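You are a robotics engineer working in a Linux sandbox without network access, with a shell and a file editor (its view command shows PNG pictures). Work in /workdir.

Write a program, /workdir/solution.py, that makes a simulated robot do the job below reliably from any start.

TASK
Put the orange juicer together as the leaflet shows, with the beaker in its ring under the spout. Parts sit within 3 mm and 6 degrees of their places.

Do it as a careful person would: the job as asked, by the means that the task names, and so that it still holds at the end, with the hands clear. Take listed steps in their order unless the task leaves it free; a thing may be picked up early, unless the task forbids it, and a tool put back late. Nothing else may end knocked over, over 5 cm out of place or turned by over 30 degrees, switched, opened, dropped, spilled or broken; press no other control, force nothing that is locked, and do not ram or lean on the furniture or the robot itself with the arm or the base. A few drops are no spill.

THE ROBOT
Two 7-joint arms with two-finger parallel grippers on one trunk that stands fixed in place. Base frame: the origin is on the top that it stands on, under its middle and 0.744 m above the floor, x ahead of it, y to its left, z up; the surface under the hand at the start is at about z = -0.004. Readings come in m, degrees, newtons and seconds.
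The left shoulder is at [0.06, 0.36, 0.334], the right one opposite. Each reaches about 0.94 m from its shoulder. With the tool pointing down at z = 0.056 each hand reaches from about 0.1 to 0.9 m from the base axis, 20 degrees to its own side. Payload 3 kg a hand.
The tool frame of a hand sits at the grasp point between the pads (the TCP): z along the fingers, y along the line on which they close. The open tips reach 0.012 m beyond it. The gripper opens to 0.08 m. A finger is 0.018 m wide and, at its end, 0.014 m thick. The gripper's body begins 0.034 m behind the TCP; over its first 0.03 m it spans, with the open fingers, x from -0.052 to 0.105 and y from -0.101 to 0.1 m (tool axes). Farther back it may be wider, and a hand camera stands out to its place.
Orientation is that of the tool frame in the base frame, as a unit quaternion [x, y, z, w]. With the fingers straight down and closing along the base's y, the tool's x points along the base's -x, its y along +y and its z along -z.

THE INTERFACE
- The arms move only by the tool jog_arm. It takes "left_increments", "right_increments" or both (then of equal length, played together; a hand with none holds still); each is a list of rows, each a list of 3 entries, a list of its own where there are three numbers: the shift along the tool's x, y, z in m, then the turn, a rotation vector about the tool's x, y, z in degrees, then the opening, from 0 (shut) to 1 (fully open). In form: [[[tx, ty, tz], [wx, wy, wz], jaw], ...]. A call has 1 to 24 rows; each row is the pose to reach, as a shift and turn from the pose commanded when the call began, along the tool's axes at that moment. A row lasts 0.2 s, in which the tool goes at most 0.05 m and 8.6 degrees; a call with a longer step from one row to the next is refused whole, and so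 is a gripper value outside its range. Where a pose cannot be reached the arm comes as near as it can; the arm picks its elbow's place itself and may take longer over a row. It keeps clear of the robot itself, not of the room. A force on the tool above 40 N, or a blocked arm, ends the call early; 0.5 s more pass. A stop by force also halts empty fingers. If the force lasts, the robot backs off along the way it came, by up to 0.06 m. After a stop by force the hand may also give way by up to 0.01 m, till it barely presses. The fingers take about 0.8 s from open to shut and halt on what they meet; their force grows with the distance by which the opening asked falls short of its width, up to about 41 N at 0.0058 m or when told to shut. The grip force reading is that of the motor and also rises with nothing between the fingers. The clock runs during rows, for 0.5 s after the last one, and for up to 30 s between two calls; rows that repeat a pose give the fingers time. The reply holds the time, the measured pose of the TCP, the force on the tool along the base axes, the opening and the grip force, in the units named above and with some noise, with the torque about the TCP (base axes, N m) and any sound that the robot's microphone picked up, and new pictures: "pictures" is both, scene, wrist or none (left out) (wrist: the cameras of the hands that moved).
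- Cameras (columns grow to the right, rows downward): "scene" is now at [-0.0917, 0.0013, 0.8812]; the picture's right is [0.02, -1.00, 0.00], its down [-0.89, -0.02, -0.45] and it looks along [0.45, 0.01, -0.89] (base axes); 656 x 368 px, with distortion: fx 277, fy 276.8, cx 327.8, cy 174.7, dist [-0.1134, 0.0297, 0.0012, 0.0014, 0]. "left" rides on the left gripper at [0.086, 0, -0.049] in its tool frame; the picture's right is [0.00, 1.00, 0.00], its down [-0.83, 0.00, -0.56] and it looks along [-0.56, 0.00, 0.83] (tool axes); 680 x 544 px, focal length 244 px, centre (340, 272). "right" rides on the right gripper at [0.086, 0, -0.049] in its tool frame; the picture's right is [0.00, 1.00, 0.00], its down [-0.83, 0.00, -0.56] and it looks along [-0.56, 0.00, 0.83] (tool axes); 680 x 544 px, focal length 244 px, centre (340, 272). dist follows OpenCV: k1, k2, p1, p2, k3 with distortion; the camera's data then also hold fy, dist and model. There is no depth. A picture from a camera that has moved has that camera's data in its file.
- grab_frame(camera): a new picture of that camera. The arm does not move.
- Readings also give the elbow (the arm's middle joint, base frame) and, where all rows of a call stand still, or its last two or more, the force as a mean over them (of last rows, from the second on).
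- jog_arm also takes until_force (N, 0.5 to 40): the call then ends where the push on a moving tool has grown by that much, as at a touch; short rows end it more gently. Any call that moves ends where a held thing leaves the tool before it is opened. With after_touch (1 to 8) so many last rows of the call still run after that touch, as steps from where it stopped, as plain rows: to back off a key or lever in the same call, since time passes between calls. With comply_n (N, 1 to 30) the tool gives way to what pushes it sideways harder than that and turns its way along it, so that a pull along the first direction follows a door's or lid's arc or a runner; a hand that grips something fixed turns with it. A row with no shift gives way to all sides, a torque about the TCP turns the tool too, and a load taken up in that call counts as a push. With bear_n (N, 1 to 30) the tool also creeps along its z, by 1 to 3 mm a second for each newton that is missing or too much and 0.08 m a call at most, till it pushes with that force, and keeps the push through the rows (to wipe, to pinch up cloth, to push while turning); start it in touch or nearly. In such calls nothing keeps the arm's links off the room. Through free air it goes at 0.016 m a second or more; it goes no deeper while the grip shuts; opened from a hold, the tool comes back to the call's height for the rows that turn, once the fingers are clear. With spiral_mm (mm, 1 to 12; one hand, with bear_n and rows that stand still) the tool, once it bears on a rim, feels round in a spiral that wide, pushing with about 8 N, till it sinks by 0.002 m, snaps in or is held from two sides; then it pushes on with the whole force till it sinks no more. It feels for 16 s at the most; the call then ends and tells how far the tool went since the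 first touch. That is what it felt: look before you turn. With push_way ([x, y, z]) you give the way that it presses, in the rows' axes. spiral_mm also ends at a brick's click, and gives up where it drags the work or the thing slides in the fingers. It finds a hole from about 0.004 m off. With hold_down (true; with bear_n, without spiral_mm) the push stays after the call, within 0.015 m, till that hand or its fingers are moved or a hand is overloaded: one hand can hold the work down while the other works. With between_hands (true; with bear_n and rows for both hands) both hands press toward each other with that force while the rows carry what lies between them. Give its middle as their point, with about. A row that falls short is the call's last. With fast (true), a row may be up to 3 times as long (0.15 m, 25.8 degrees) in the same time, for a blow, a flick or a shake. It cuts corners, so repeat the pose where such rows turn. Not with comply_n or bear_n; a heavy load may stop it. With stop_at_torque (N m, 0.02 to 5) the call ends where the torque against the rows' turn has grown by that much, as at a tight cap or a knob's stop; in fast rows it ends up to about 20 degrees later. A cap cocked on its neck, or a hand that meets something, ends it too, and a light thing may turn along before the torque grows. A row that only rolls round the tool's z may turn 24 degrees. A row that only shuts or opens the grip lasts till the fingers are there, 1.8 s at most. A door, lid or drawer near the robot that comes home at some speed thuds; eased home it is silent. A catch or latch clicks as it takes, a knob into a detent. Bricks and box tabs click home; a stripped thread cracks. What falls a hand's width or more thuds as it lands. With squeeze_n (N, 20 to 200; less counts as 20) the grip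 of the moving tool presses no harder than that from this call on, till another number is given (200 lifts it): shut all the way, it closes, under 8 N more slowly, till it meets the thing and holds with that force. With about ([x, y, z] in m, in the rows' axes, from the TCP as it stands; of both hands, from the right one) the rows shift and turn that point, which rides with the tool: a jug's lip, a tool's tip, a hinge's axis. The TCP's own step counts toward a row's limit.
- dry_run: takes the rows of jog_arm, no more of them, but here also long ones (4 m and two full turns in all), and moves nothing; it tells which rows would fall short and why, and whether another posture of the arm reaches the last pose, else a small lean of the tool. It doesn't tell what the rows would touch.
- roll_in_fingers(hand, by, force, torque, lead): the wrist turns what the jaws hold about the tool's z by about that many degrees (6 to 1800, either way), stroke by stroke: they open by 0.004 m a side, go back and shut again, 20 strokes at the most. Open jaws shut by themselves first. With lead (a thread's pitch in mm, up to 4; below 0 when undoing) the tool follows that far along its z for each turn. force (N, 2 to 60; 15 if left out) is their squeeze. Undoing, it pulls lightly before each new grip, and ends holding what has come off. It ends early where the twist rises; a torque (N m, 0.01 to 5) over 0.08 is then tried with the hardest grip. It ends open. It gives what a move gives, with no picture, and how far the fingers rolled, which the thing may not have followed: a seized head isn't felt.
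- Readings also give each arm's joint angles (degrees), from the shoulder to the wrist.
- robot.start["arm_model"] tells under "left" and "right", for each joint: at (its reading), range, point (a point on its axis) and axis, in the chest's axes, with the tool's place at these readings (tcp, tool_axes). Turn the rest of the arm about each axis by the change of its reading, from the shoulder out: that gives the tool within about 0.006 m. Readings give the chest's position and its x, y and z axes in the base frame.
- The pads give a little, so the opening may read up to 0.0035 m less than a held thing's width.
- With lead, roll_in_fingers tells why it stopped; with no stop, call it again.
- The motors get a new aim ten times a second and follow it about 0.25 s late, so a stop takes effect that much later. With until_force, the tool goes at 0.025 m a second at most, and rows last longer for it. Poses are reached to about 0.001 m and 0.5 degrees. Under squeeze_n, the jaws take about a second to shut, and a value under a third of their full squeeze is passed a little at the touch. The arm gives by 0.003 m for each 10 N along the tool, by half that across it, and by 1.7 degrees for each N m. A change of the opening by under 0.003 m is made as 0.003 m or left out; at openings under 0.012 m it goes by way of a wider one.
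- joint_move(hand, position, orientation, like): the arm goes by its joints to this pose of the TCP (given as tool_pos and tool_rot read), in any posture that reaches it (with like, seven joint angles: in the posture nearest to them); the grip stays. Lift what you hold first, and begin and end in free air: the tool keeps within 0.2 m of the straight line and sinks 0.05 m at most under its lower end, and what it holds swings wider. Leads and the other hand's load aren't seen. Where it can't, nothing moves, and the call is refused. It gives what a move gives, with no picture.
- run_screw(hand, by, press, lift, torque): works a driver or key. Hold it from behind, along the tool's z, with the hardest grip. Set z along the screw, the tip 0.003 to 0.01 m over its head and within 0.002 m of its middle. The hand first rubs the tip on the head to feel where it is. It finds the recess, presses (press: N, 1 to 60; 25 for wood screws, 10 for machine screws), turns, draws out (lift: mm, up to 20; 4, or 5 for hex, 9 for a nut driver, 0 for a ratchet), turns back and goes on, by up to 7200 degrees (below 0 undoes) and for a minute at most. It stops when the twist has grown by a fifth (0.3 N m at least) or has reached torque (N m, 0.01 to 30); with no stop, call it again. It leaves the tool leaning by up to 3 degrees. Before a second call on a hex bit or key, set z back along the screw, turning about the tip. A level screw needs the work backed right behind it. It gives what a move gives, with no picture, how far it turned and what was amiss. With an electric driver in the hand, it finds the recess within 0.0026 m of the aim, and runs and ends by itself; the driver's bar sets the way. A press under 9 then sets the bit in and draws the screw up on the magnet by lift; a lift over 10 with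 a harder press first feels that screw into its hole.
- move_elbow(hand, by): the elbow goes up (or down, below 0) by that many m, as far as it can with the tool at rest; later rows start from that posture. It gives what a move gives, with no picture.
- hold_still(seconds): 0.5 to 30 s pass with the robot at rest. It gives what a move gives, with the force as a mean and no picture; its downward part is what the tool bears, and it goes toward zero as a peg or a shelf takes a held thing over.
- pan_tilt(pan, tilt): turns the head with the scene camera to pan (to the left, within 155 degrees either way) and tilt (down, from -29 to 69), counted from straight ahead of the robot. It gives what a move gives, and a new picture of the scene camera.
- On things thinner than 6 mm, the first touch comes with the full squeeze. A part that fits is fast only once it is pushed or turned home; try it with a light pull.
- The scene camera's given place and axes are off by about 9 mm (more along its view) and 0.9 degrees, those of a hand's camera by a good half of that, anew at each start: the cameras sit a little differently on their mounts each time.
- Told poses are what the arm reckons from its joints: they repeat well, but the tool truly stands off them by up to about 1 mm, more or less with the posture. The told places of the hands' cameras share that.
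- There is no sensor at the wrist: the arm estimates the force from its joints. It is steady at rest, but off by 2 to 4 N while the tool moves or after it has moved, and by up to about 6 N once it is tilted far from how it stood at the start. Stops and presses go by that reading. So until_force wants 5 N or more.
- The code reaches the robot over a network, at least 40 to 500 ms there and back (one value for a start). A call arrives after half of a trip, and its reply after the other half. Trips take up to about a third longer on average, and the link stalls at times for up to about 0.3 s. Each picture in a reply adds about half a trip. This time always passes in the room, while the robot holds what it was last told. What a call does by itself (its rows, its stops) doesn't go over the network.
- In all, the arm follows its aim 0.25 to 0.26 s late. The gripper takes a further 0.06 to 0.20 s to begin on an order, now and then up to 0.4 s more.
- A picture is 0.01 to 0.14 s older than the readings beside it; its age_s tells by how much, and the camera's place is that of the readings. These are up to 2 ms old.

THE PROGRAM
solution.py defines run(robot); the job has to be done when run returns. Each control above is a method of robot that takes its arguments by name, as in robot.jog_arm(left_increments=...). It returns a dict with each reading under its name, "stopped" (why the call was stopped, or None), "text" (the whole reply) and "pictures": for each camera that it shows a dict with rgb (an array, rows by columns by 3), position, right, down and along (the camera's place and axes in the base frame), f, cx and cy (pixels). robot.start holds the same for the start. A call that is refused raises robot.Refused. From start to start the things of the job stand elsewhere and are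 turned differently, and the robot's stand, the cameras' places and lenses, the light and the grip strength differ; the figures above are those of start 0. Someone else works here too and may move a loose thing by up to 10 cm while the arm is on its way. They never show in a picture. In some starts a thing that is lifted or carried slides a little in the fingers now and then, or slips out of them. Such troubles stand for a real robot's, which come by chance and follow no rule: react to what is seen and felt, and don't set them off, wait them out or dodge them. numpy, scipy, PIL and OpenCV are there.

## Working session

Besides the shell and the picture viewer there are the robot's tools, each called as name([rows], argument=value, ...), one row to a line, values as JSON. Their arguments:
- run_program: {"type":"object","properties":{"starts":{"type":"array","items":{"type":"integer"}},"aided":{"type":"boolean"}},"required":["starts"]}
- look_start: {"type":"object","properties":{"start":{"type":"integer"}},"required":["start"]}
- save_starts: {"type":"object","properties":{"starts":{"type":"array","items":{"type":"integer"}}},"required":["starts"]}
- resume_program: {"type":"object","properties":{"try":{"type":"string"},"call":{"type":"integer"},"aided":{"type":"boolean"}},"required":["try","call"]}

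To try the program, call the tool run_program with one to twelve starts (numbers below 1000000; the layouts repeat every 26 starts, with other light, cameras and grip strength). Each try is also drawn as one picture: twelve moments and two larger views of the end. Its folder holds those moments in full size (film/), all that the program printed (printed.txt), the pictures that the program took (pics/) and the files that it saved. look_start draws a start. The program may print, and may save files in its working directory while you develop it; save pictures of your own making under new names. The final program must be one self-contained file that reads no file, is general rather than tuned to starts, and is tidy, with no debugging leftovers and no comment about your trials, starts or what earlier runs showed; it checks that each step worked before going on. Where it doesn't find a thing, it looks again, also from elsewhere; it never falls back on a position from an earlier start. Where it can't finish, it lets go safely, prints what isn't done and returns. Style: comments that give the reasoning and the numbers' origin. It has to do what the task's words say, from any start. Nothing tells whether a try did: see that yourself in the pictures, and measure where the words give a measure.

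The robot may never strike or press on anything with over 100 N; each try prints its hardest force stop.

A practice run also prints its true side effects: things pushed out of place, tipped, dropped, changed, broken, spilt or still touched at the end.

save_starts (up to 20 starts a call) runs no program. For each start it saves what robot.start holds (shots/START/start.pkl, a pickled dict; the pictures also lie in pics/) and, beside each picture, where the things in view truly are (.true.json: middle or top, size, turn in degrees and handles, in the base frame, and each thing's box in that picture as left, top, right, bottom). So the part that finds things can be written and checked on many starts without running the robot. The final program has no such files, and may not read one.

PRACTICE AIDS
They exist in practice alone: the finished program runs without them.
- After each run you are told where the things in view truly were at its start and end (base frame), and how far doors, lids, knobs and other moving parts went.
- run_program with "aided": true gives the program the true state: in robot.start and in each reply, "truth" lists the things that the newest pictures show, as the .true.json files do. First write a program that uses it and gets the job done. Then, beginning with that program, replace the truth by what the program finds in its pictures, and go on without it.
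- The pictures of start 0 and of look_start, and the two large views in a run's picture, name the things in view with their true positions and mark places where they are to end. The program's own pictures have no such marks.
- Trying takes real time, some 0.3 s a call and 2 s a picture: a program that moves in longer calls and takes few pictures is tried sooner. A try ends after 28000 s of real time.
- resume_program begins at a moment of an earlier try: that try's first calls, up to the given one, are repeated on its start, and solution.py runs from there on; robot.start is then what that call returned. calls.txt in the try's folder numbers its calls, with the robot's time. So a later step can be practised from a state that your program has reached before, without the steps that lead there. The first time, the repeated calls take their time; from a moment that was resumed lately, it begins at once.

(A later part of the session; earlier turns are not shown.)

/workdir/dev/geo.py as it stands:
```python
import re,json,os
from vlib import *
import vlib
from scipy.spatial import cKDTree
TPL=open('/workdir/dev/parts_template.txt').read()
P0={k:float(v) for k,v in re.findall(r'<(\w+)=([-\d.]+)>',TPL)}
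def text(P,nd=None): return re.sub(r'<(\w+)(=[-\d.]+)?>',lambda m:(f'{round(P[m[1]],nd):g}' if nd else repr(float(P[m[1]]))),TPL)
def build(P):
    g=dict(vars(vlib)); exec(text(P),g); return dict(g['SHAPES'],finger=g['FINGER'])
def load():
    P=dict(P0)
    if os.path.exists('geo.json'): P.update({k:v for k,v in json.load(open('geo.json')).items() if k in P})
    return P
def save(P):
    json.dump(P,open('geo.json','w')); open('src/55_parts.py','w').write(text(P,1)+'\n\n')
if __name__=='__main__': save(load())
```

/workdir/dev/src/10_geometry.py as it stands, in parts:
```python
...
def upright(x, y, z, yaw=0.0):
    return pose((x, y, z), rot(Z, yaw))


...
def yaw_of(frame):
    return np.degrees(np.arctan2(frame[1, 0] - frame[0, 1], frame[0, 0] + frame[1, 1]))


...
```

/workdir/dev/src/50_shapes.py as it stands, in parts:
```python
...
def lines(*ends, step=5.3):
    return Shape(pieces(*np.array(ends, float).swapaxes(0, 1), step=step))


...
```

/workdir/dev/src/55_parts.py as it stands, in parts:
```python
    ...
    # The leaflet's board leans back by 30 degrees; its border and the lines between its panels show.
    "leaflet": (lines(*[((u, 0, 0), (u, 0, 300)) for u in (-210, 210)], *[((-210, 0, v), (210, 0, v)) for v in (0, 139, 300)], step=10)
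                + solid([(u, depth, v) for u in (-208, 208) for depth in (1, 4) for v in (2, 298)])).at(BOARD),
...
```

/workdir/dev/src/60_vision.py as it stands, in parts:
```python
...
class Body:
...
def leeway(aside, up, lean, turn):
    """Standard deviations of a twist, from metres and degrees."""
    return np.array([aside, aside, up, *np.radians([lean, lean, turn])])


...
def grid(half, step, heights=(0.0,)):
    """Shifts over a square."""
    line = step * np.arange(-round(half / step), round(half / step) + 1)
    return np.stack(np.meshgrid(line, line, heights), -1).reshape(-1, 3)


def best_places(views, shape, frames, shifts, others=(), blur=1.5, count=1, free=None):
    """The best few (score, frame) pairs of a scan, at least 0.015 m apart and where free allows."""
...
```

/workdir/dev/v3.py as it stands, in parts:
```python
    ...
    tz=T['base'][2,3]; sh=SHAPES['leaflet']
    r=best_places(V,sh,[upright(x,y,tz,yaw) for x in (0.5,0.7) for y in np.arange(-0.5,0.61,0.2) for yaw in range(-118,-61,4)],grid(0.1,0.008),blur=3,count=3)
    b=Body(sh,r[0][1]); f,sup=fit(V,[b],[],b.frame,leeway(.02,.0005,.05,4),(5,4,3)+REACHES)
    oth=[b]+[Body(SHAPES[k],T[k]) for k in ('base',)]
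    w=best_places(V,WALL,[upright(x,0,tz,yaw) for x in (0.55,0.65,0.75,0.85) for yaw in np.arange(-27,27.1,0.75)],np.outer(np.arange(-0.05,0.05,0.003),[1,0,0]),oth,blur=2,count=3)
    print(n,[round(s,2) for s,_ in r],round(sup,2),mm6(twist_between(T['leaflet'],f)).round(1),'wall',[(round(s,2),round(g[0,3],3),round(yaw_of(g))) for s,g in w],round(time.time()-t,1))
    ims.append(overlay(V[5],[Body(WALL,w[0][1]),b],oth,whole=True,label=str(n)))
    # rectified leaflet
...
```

View /tmp/m.png

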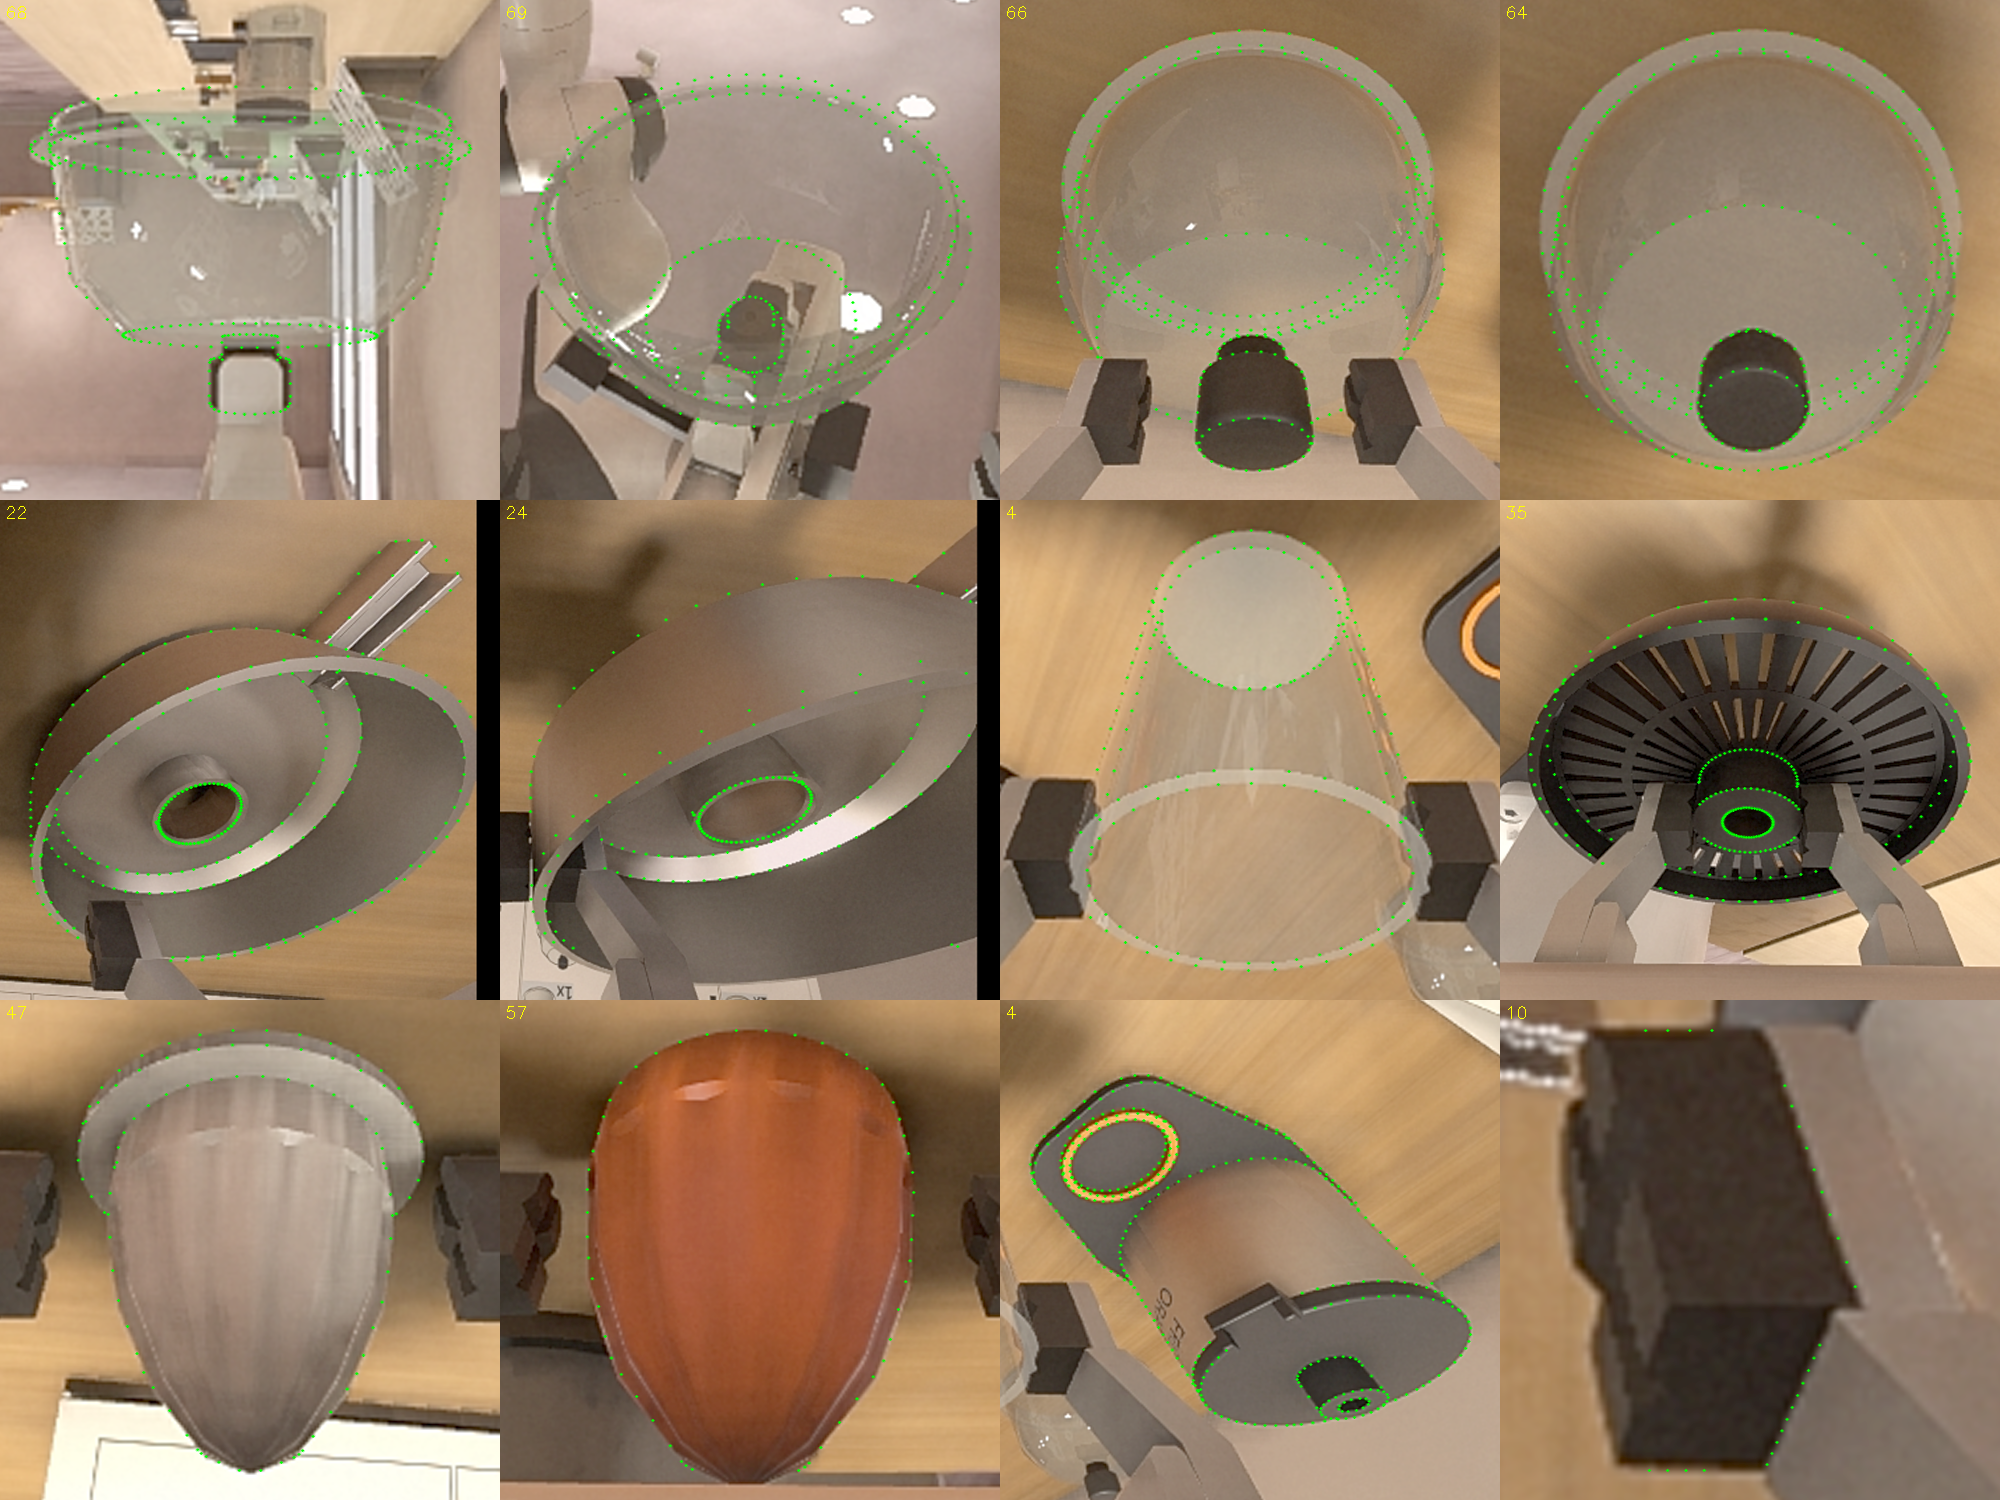

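View /tmp/m1.png

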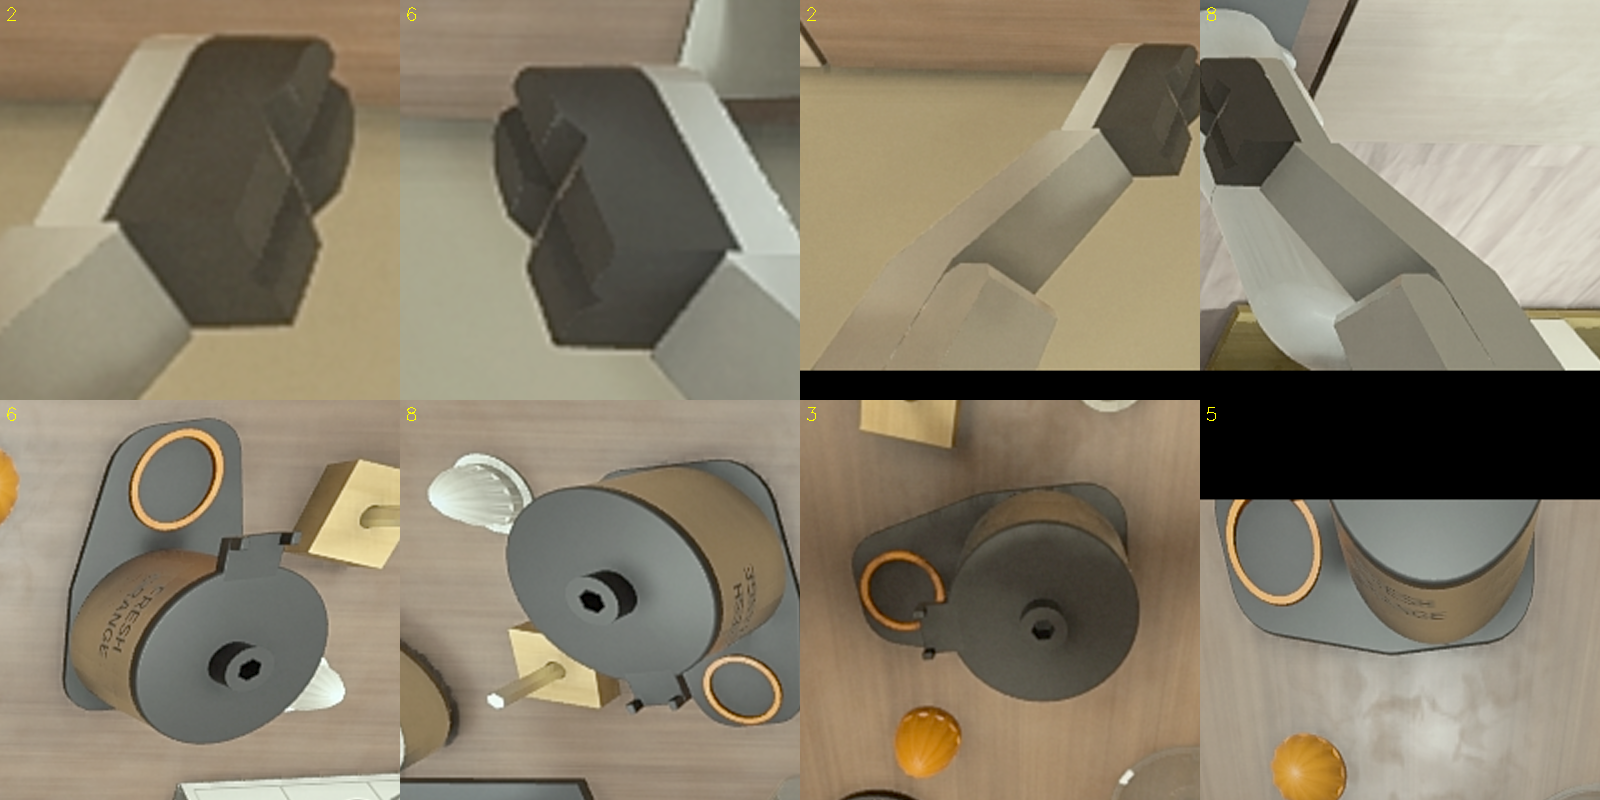

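```bash
cd /workdir/dev && sed -i 's/overlay(V\[5\]/overlay(V[min(5,len(V)-1)]/; s/round(s,2) for s,_/round(float(s),2) for s,_/; s/(round(s,2),round(g\[0,3\],3)/(round(float(s),2),round(float(g[0,3]),3)/' v3.py && python3 v3.py && python3 -c "
import cv2,numpy as np
a=cv2.imread('/tmp/m.png'); b=cv2.imread('/tmp/m1.png'); cv2.imwrite('/tmp/m.png',cv2.resize(np.vstack([a,b]),None,fx=0.85,fy=0.85,interpolation=cv2.INTER_AREA))"
```

```text
26 [0.97, 0.92, 0.8] 0.85 [-0.8  0.2  1.1 -0.1  0.1 -0.2] wall [(0.69, 0.748, 3), (0.55, 0.763, 2), (0.44, 0.733, 5)] 2.8Traceback (most recent call last):
  File "/workdir/dev/v3.py", line 12, in <module>
    print(n,[round(float(s),2) for s,_ in r],round(sup,2),mm6(twist_between(T['leaflet'],f)).round(1),'wall',[(round(float(s),2),round(float(g[0,3]),3),round(yaw_of(g))) for s,g in w],round(time.time()-t,1))
                                                                            ~^^^^^^^^^^^
KeyError: 'leaflet'
```

View /tmp/m.png

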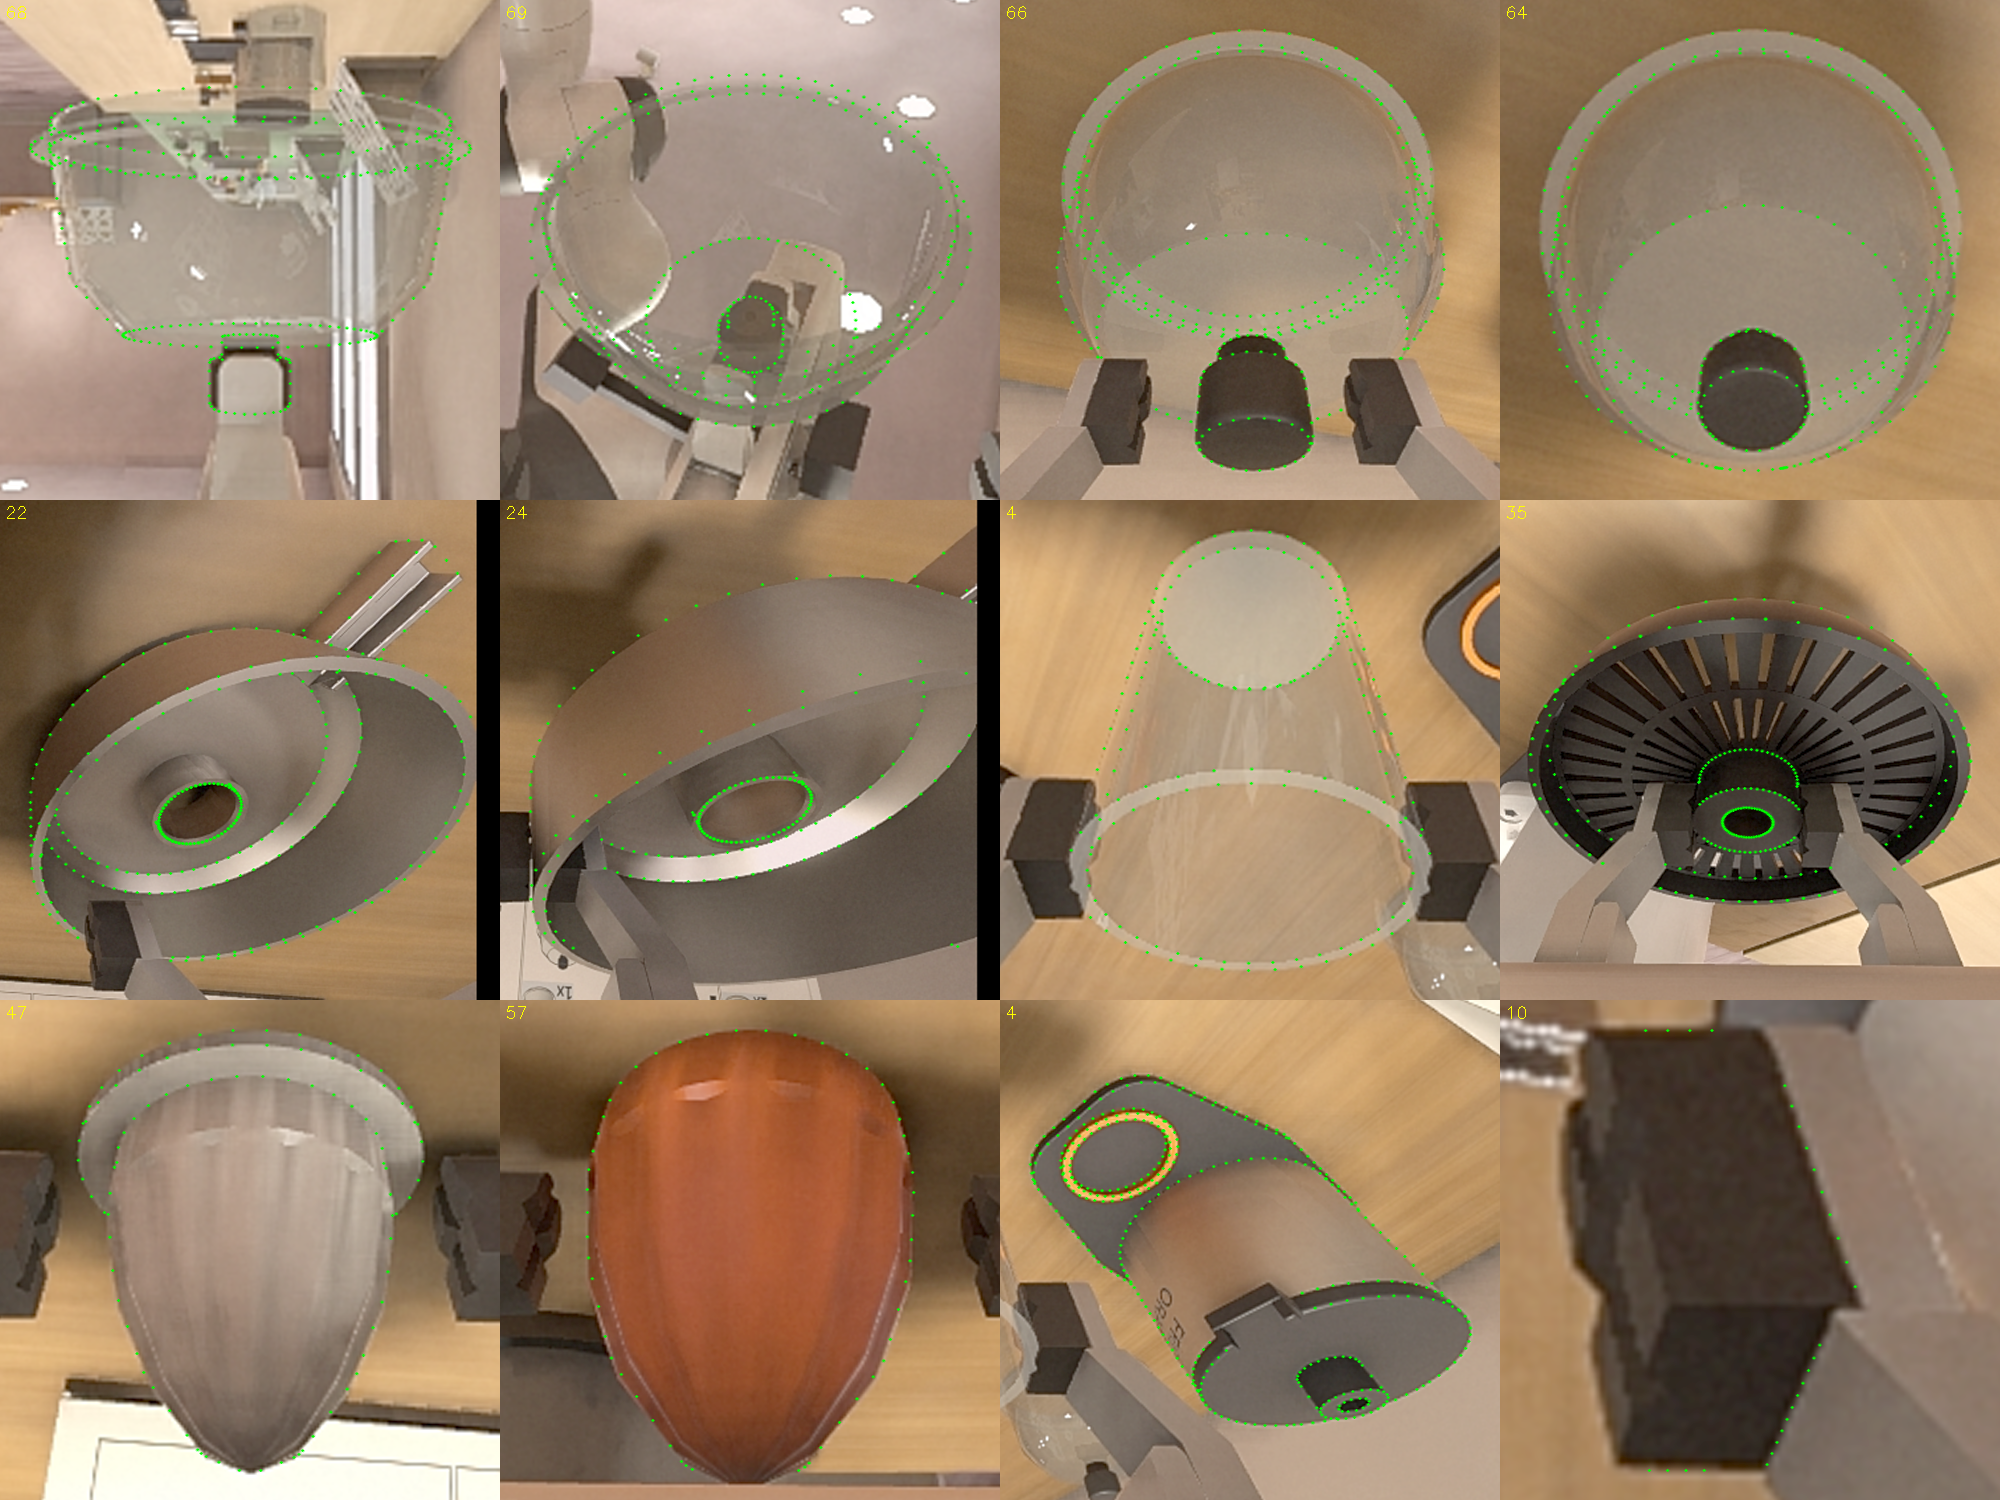

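```bash
cd /workdir/dev && sed -i "s/T\['leaflet'\]/T.get('leaflet',f)/" v3.py && python3 v3.py && python3 -c "
import cv2,numpy as np
a=cv2.imread('/tmp/m.png'); b=cv2.imread('/tmp/m1.png'); cv2.imwrite('/tmp/m.png',cv2.resize(np.vstack([a,b]),None,fx=0.8,fy=0.8,interpolation=cv2.INTER_AREA))"
```

```text
26 [0.97, 0.92, 0.8] 0.85 [-0.8  0.2  1.1 -0.1  0.1 -0.2] wall [(0.69, 0.748, 3), (0.55, 0.763, 2), (0.44, 0.733, 5)] 2.8
27 [1.03, 0.93, 0.87] 0.85 [0. 0. 0. 0. 0. 0.] wall [(0.84, 0.757, 0), (0.59, 0.772, -2), (0.59, 0.742, 2)] 4.8
28 [1.01, 0.93, 0.91] 0.82 [ 0.8  0.9  1.5  0.  -0.   0.1] wall [(0.85, 0.733, -2), (0.62, 0.718, 2), (0.57, 0.748, -3)] 4.5
29 [1.25, 1.01, 0.92] 0.87 [ 0.5 -0.6  0.6 -0.1  0.1  0.2] wall [(0.92, 0.724, -1), (0.65, 0.739, -3), (0.58, 0.709, 2)] 4.7
30 [1.08, 0.87, 0.87] 0.74 [ 1.5  0.3  1.1 -0.1 -0.1 -0.2] wall [(0.6, 0.721, 5), (0.43, 0.706, 8), (0.42, 0.736, 2)] 4.7
32 [1.0, 0.93, 0.93] 0.72 [-8.6 -1.   0.8 -0.1  0.  -0.5] wall [(0.86, 0.745, 3), (0.6, 0.73, 5), (0.55, 0.76, 1)] 4.7
34 [0.89, 0.85, 0.84] 0.82 [ 1.  -0.5  0.8 -0.1 -0.   0.1] wall [(0.77, 0.706, -5), (0.59, 0.721, -8), (0.58, 0.69, -3)] 4.8
35 [0.98, 0.95, 0.79] 0.63 [-90.2  -0.9   0.5  -0.1  -0.    0.3] wall [(0.8, 0.712, 3), (0.56, 0.727, 1), (0.53, 0.696, 5)] 4.9
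37 [0.91, 0.87, 0.87] 0.52 [-8.4  1.3 -1.  -0.  -0.1 -0.8] wall [(0.75, 0.736, 2), (0.62, 0.751, 1), (0.48, 0.721, 6)] 4.6
41 [0.88, 0.85, 0.83] 0.83 [ 0.1 -0.9  0.5 -0.1  0.   0.5] wall [(0.67, 0.709, -5), (0.52, 0.693, -3), (0.49, 0.724, -8)] 4.4
45 [1.09, 0.98, 0.98] 0.81 [-0.  -0.9  1.  -0.1 -0.   0.5] wall [(0.84, 0.718, -4), (0.63, 0.703, -3), (0.53, 0.733, -6)] 4.4
47 [0.95, 0.82, 0.82] 0.61 [-9.7 -0.1  0.8 -0.1 -0.   0.2] wall [(0.87, 0.639, -6), (0.75, 0.624, -4), (0.63, 0.654, -8)] 4.4
49 [0.9, 0.82, 0.76] 0.84 [ 0.1 -0.2  0.1 -0.1  0.   0.2] wall [(0.8, 0.712, -3), (0.62, 0.727, -6), (0.58, 0.696, -2)] 4.5
51 [1.01, 0.98, 0.83] 0.69 [-90.9  -0.8   0.9  -0.1  -0.    0.1] wall [(0.74, 0.739, -6), (0.52, 0.724, -3), (0.51, 0.754, -7)] 4.7
```

```bash
cd /workdir/dev && python3 - <<'E'
s=open('parts_template.txt').read()
s=s.replace('''lines(*[((u, 0, 0), (u, 0, 300)) for u in (-210, 210)], *[((-210, 0, v), (210, 0, v)) for v in (0, 139, 300)], step=10)''','''lines(*[((u, 0, 0), (u, 0, 300)) for u in (-210, 210)], *[((-210, 0, v), (210, 0, v)) for v in (0, 300)],
                      *[((u, 0, 8), (u, 0, 269)) for u in (-201, -121, -41, 41, 121, 201)], step=10)''')
open('parts_template.txt','w').write(s)
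s=open('v3.py').read()
s=s.replace("b=Body(sh,r[0][1]); f,sup=fit(V,[b],[],b.frame,leeway(.02,.0005,.05,4),(5,4,3)+REACHES)","sup,f=max((best_places(V,sh,[g@upright(0,0,0,y) for y in (-3,-2,-1,0,1,2,3)],grid(0.012,0.002),blur=1)[0] for _,g in r),key=lambda a:a[0]); b=Body(sh,f)").replace("blur=3,count=3","blur=2.5,count=12").replace("for s,_ in r]","for s,_ in r[:3]]").replace(",[(round(float(s),2),round(float(g[0,3]),3),round(yaw_of(g))) for s,g in w]","")
open('v3.py','w').write(s)
E
python3 geo.py && python3 v3.py && python3 -c "
import cv2,numpy as np
a=cv2.imread('/tmp/m.png'); b=cv2.imread('/tmp/m1.png'); cv2.imwrite('/tmp/m.png',cv2.resize(np.vstack([a,b]),None,fx=0.8,fy=0.8,interpolation=cv2.INTER_AREA))"
```

```text
26 [0.85, 0.73, 0.63] 0.88 [-2.   0.1  0.   0.   0.  -0. ] wall 3.3
27 [0.88, 0.8, 0.78] 0.91 [0. 0. 0. 0. 0. 0.] wall 5.3
28 [0.97, 0.82, 0.77] 0.9 [ 0.1  2.   0.   0.   0.  -0. ] wall 5.3
29 [1.19, 0.83, 0.73] 0.92 [1. 0. 0. 0. 0. 0.] wall 5.0
30 [0.9, 0.76, 0.65] 0.85 [ 0.1  1.   0.   0.   0.  -0. ] wall 5.0
32 [0.86, 0.85, 0.8] 0.88 [ 0.8 -2.1  0.   0.   0.  -0. ] wall 5.7
34 [0.86, 0.74, 0.71] 0.87 [-0.  0.  0.  0.  0.  0.] wall 5.8
35 [0.85, 0.71, 0.63] 0.78 [ 1.9 -1.1  0.   0.   0.  -0. ] wall 5.7
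37 [0.83, 0.75, 0.71] 0.91 [-0. -1.  0.  0.  0. -0.] wall 5.7
41 [0.83, 0.67, 0.66] 0.8 [-0.9 -1.1  0.   0.   0.   1. ] wall 5.7
45 [0.93, 0.81, 0.72] 0.87 [-1.6 -1.5  0.   0.   0.   1. ] wall 5.9
47 [0.89, 0.75, 0.74] 0.85 [-1.  -0.1  0.   0.   0.   1. ] wall 6.1
49 [0.88, 0.73, 0.68] 0.85 [-1.  -0.2  0.   0.   0.   0. ] wall 5.8
51 [0.95, 0.82, 0.74] 0.88 [-1.1  0.9  0.   0.   0.   0. ] wall 5.6
```

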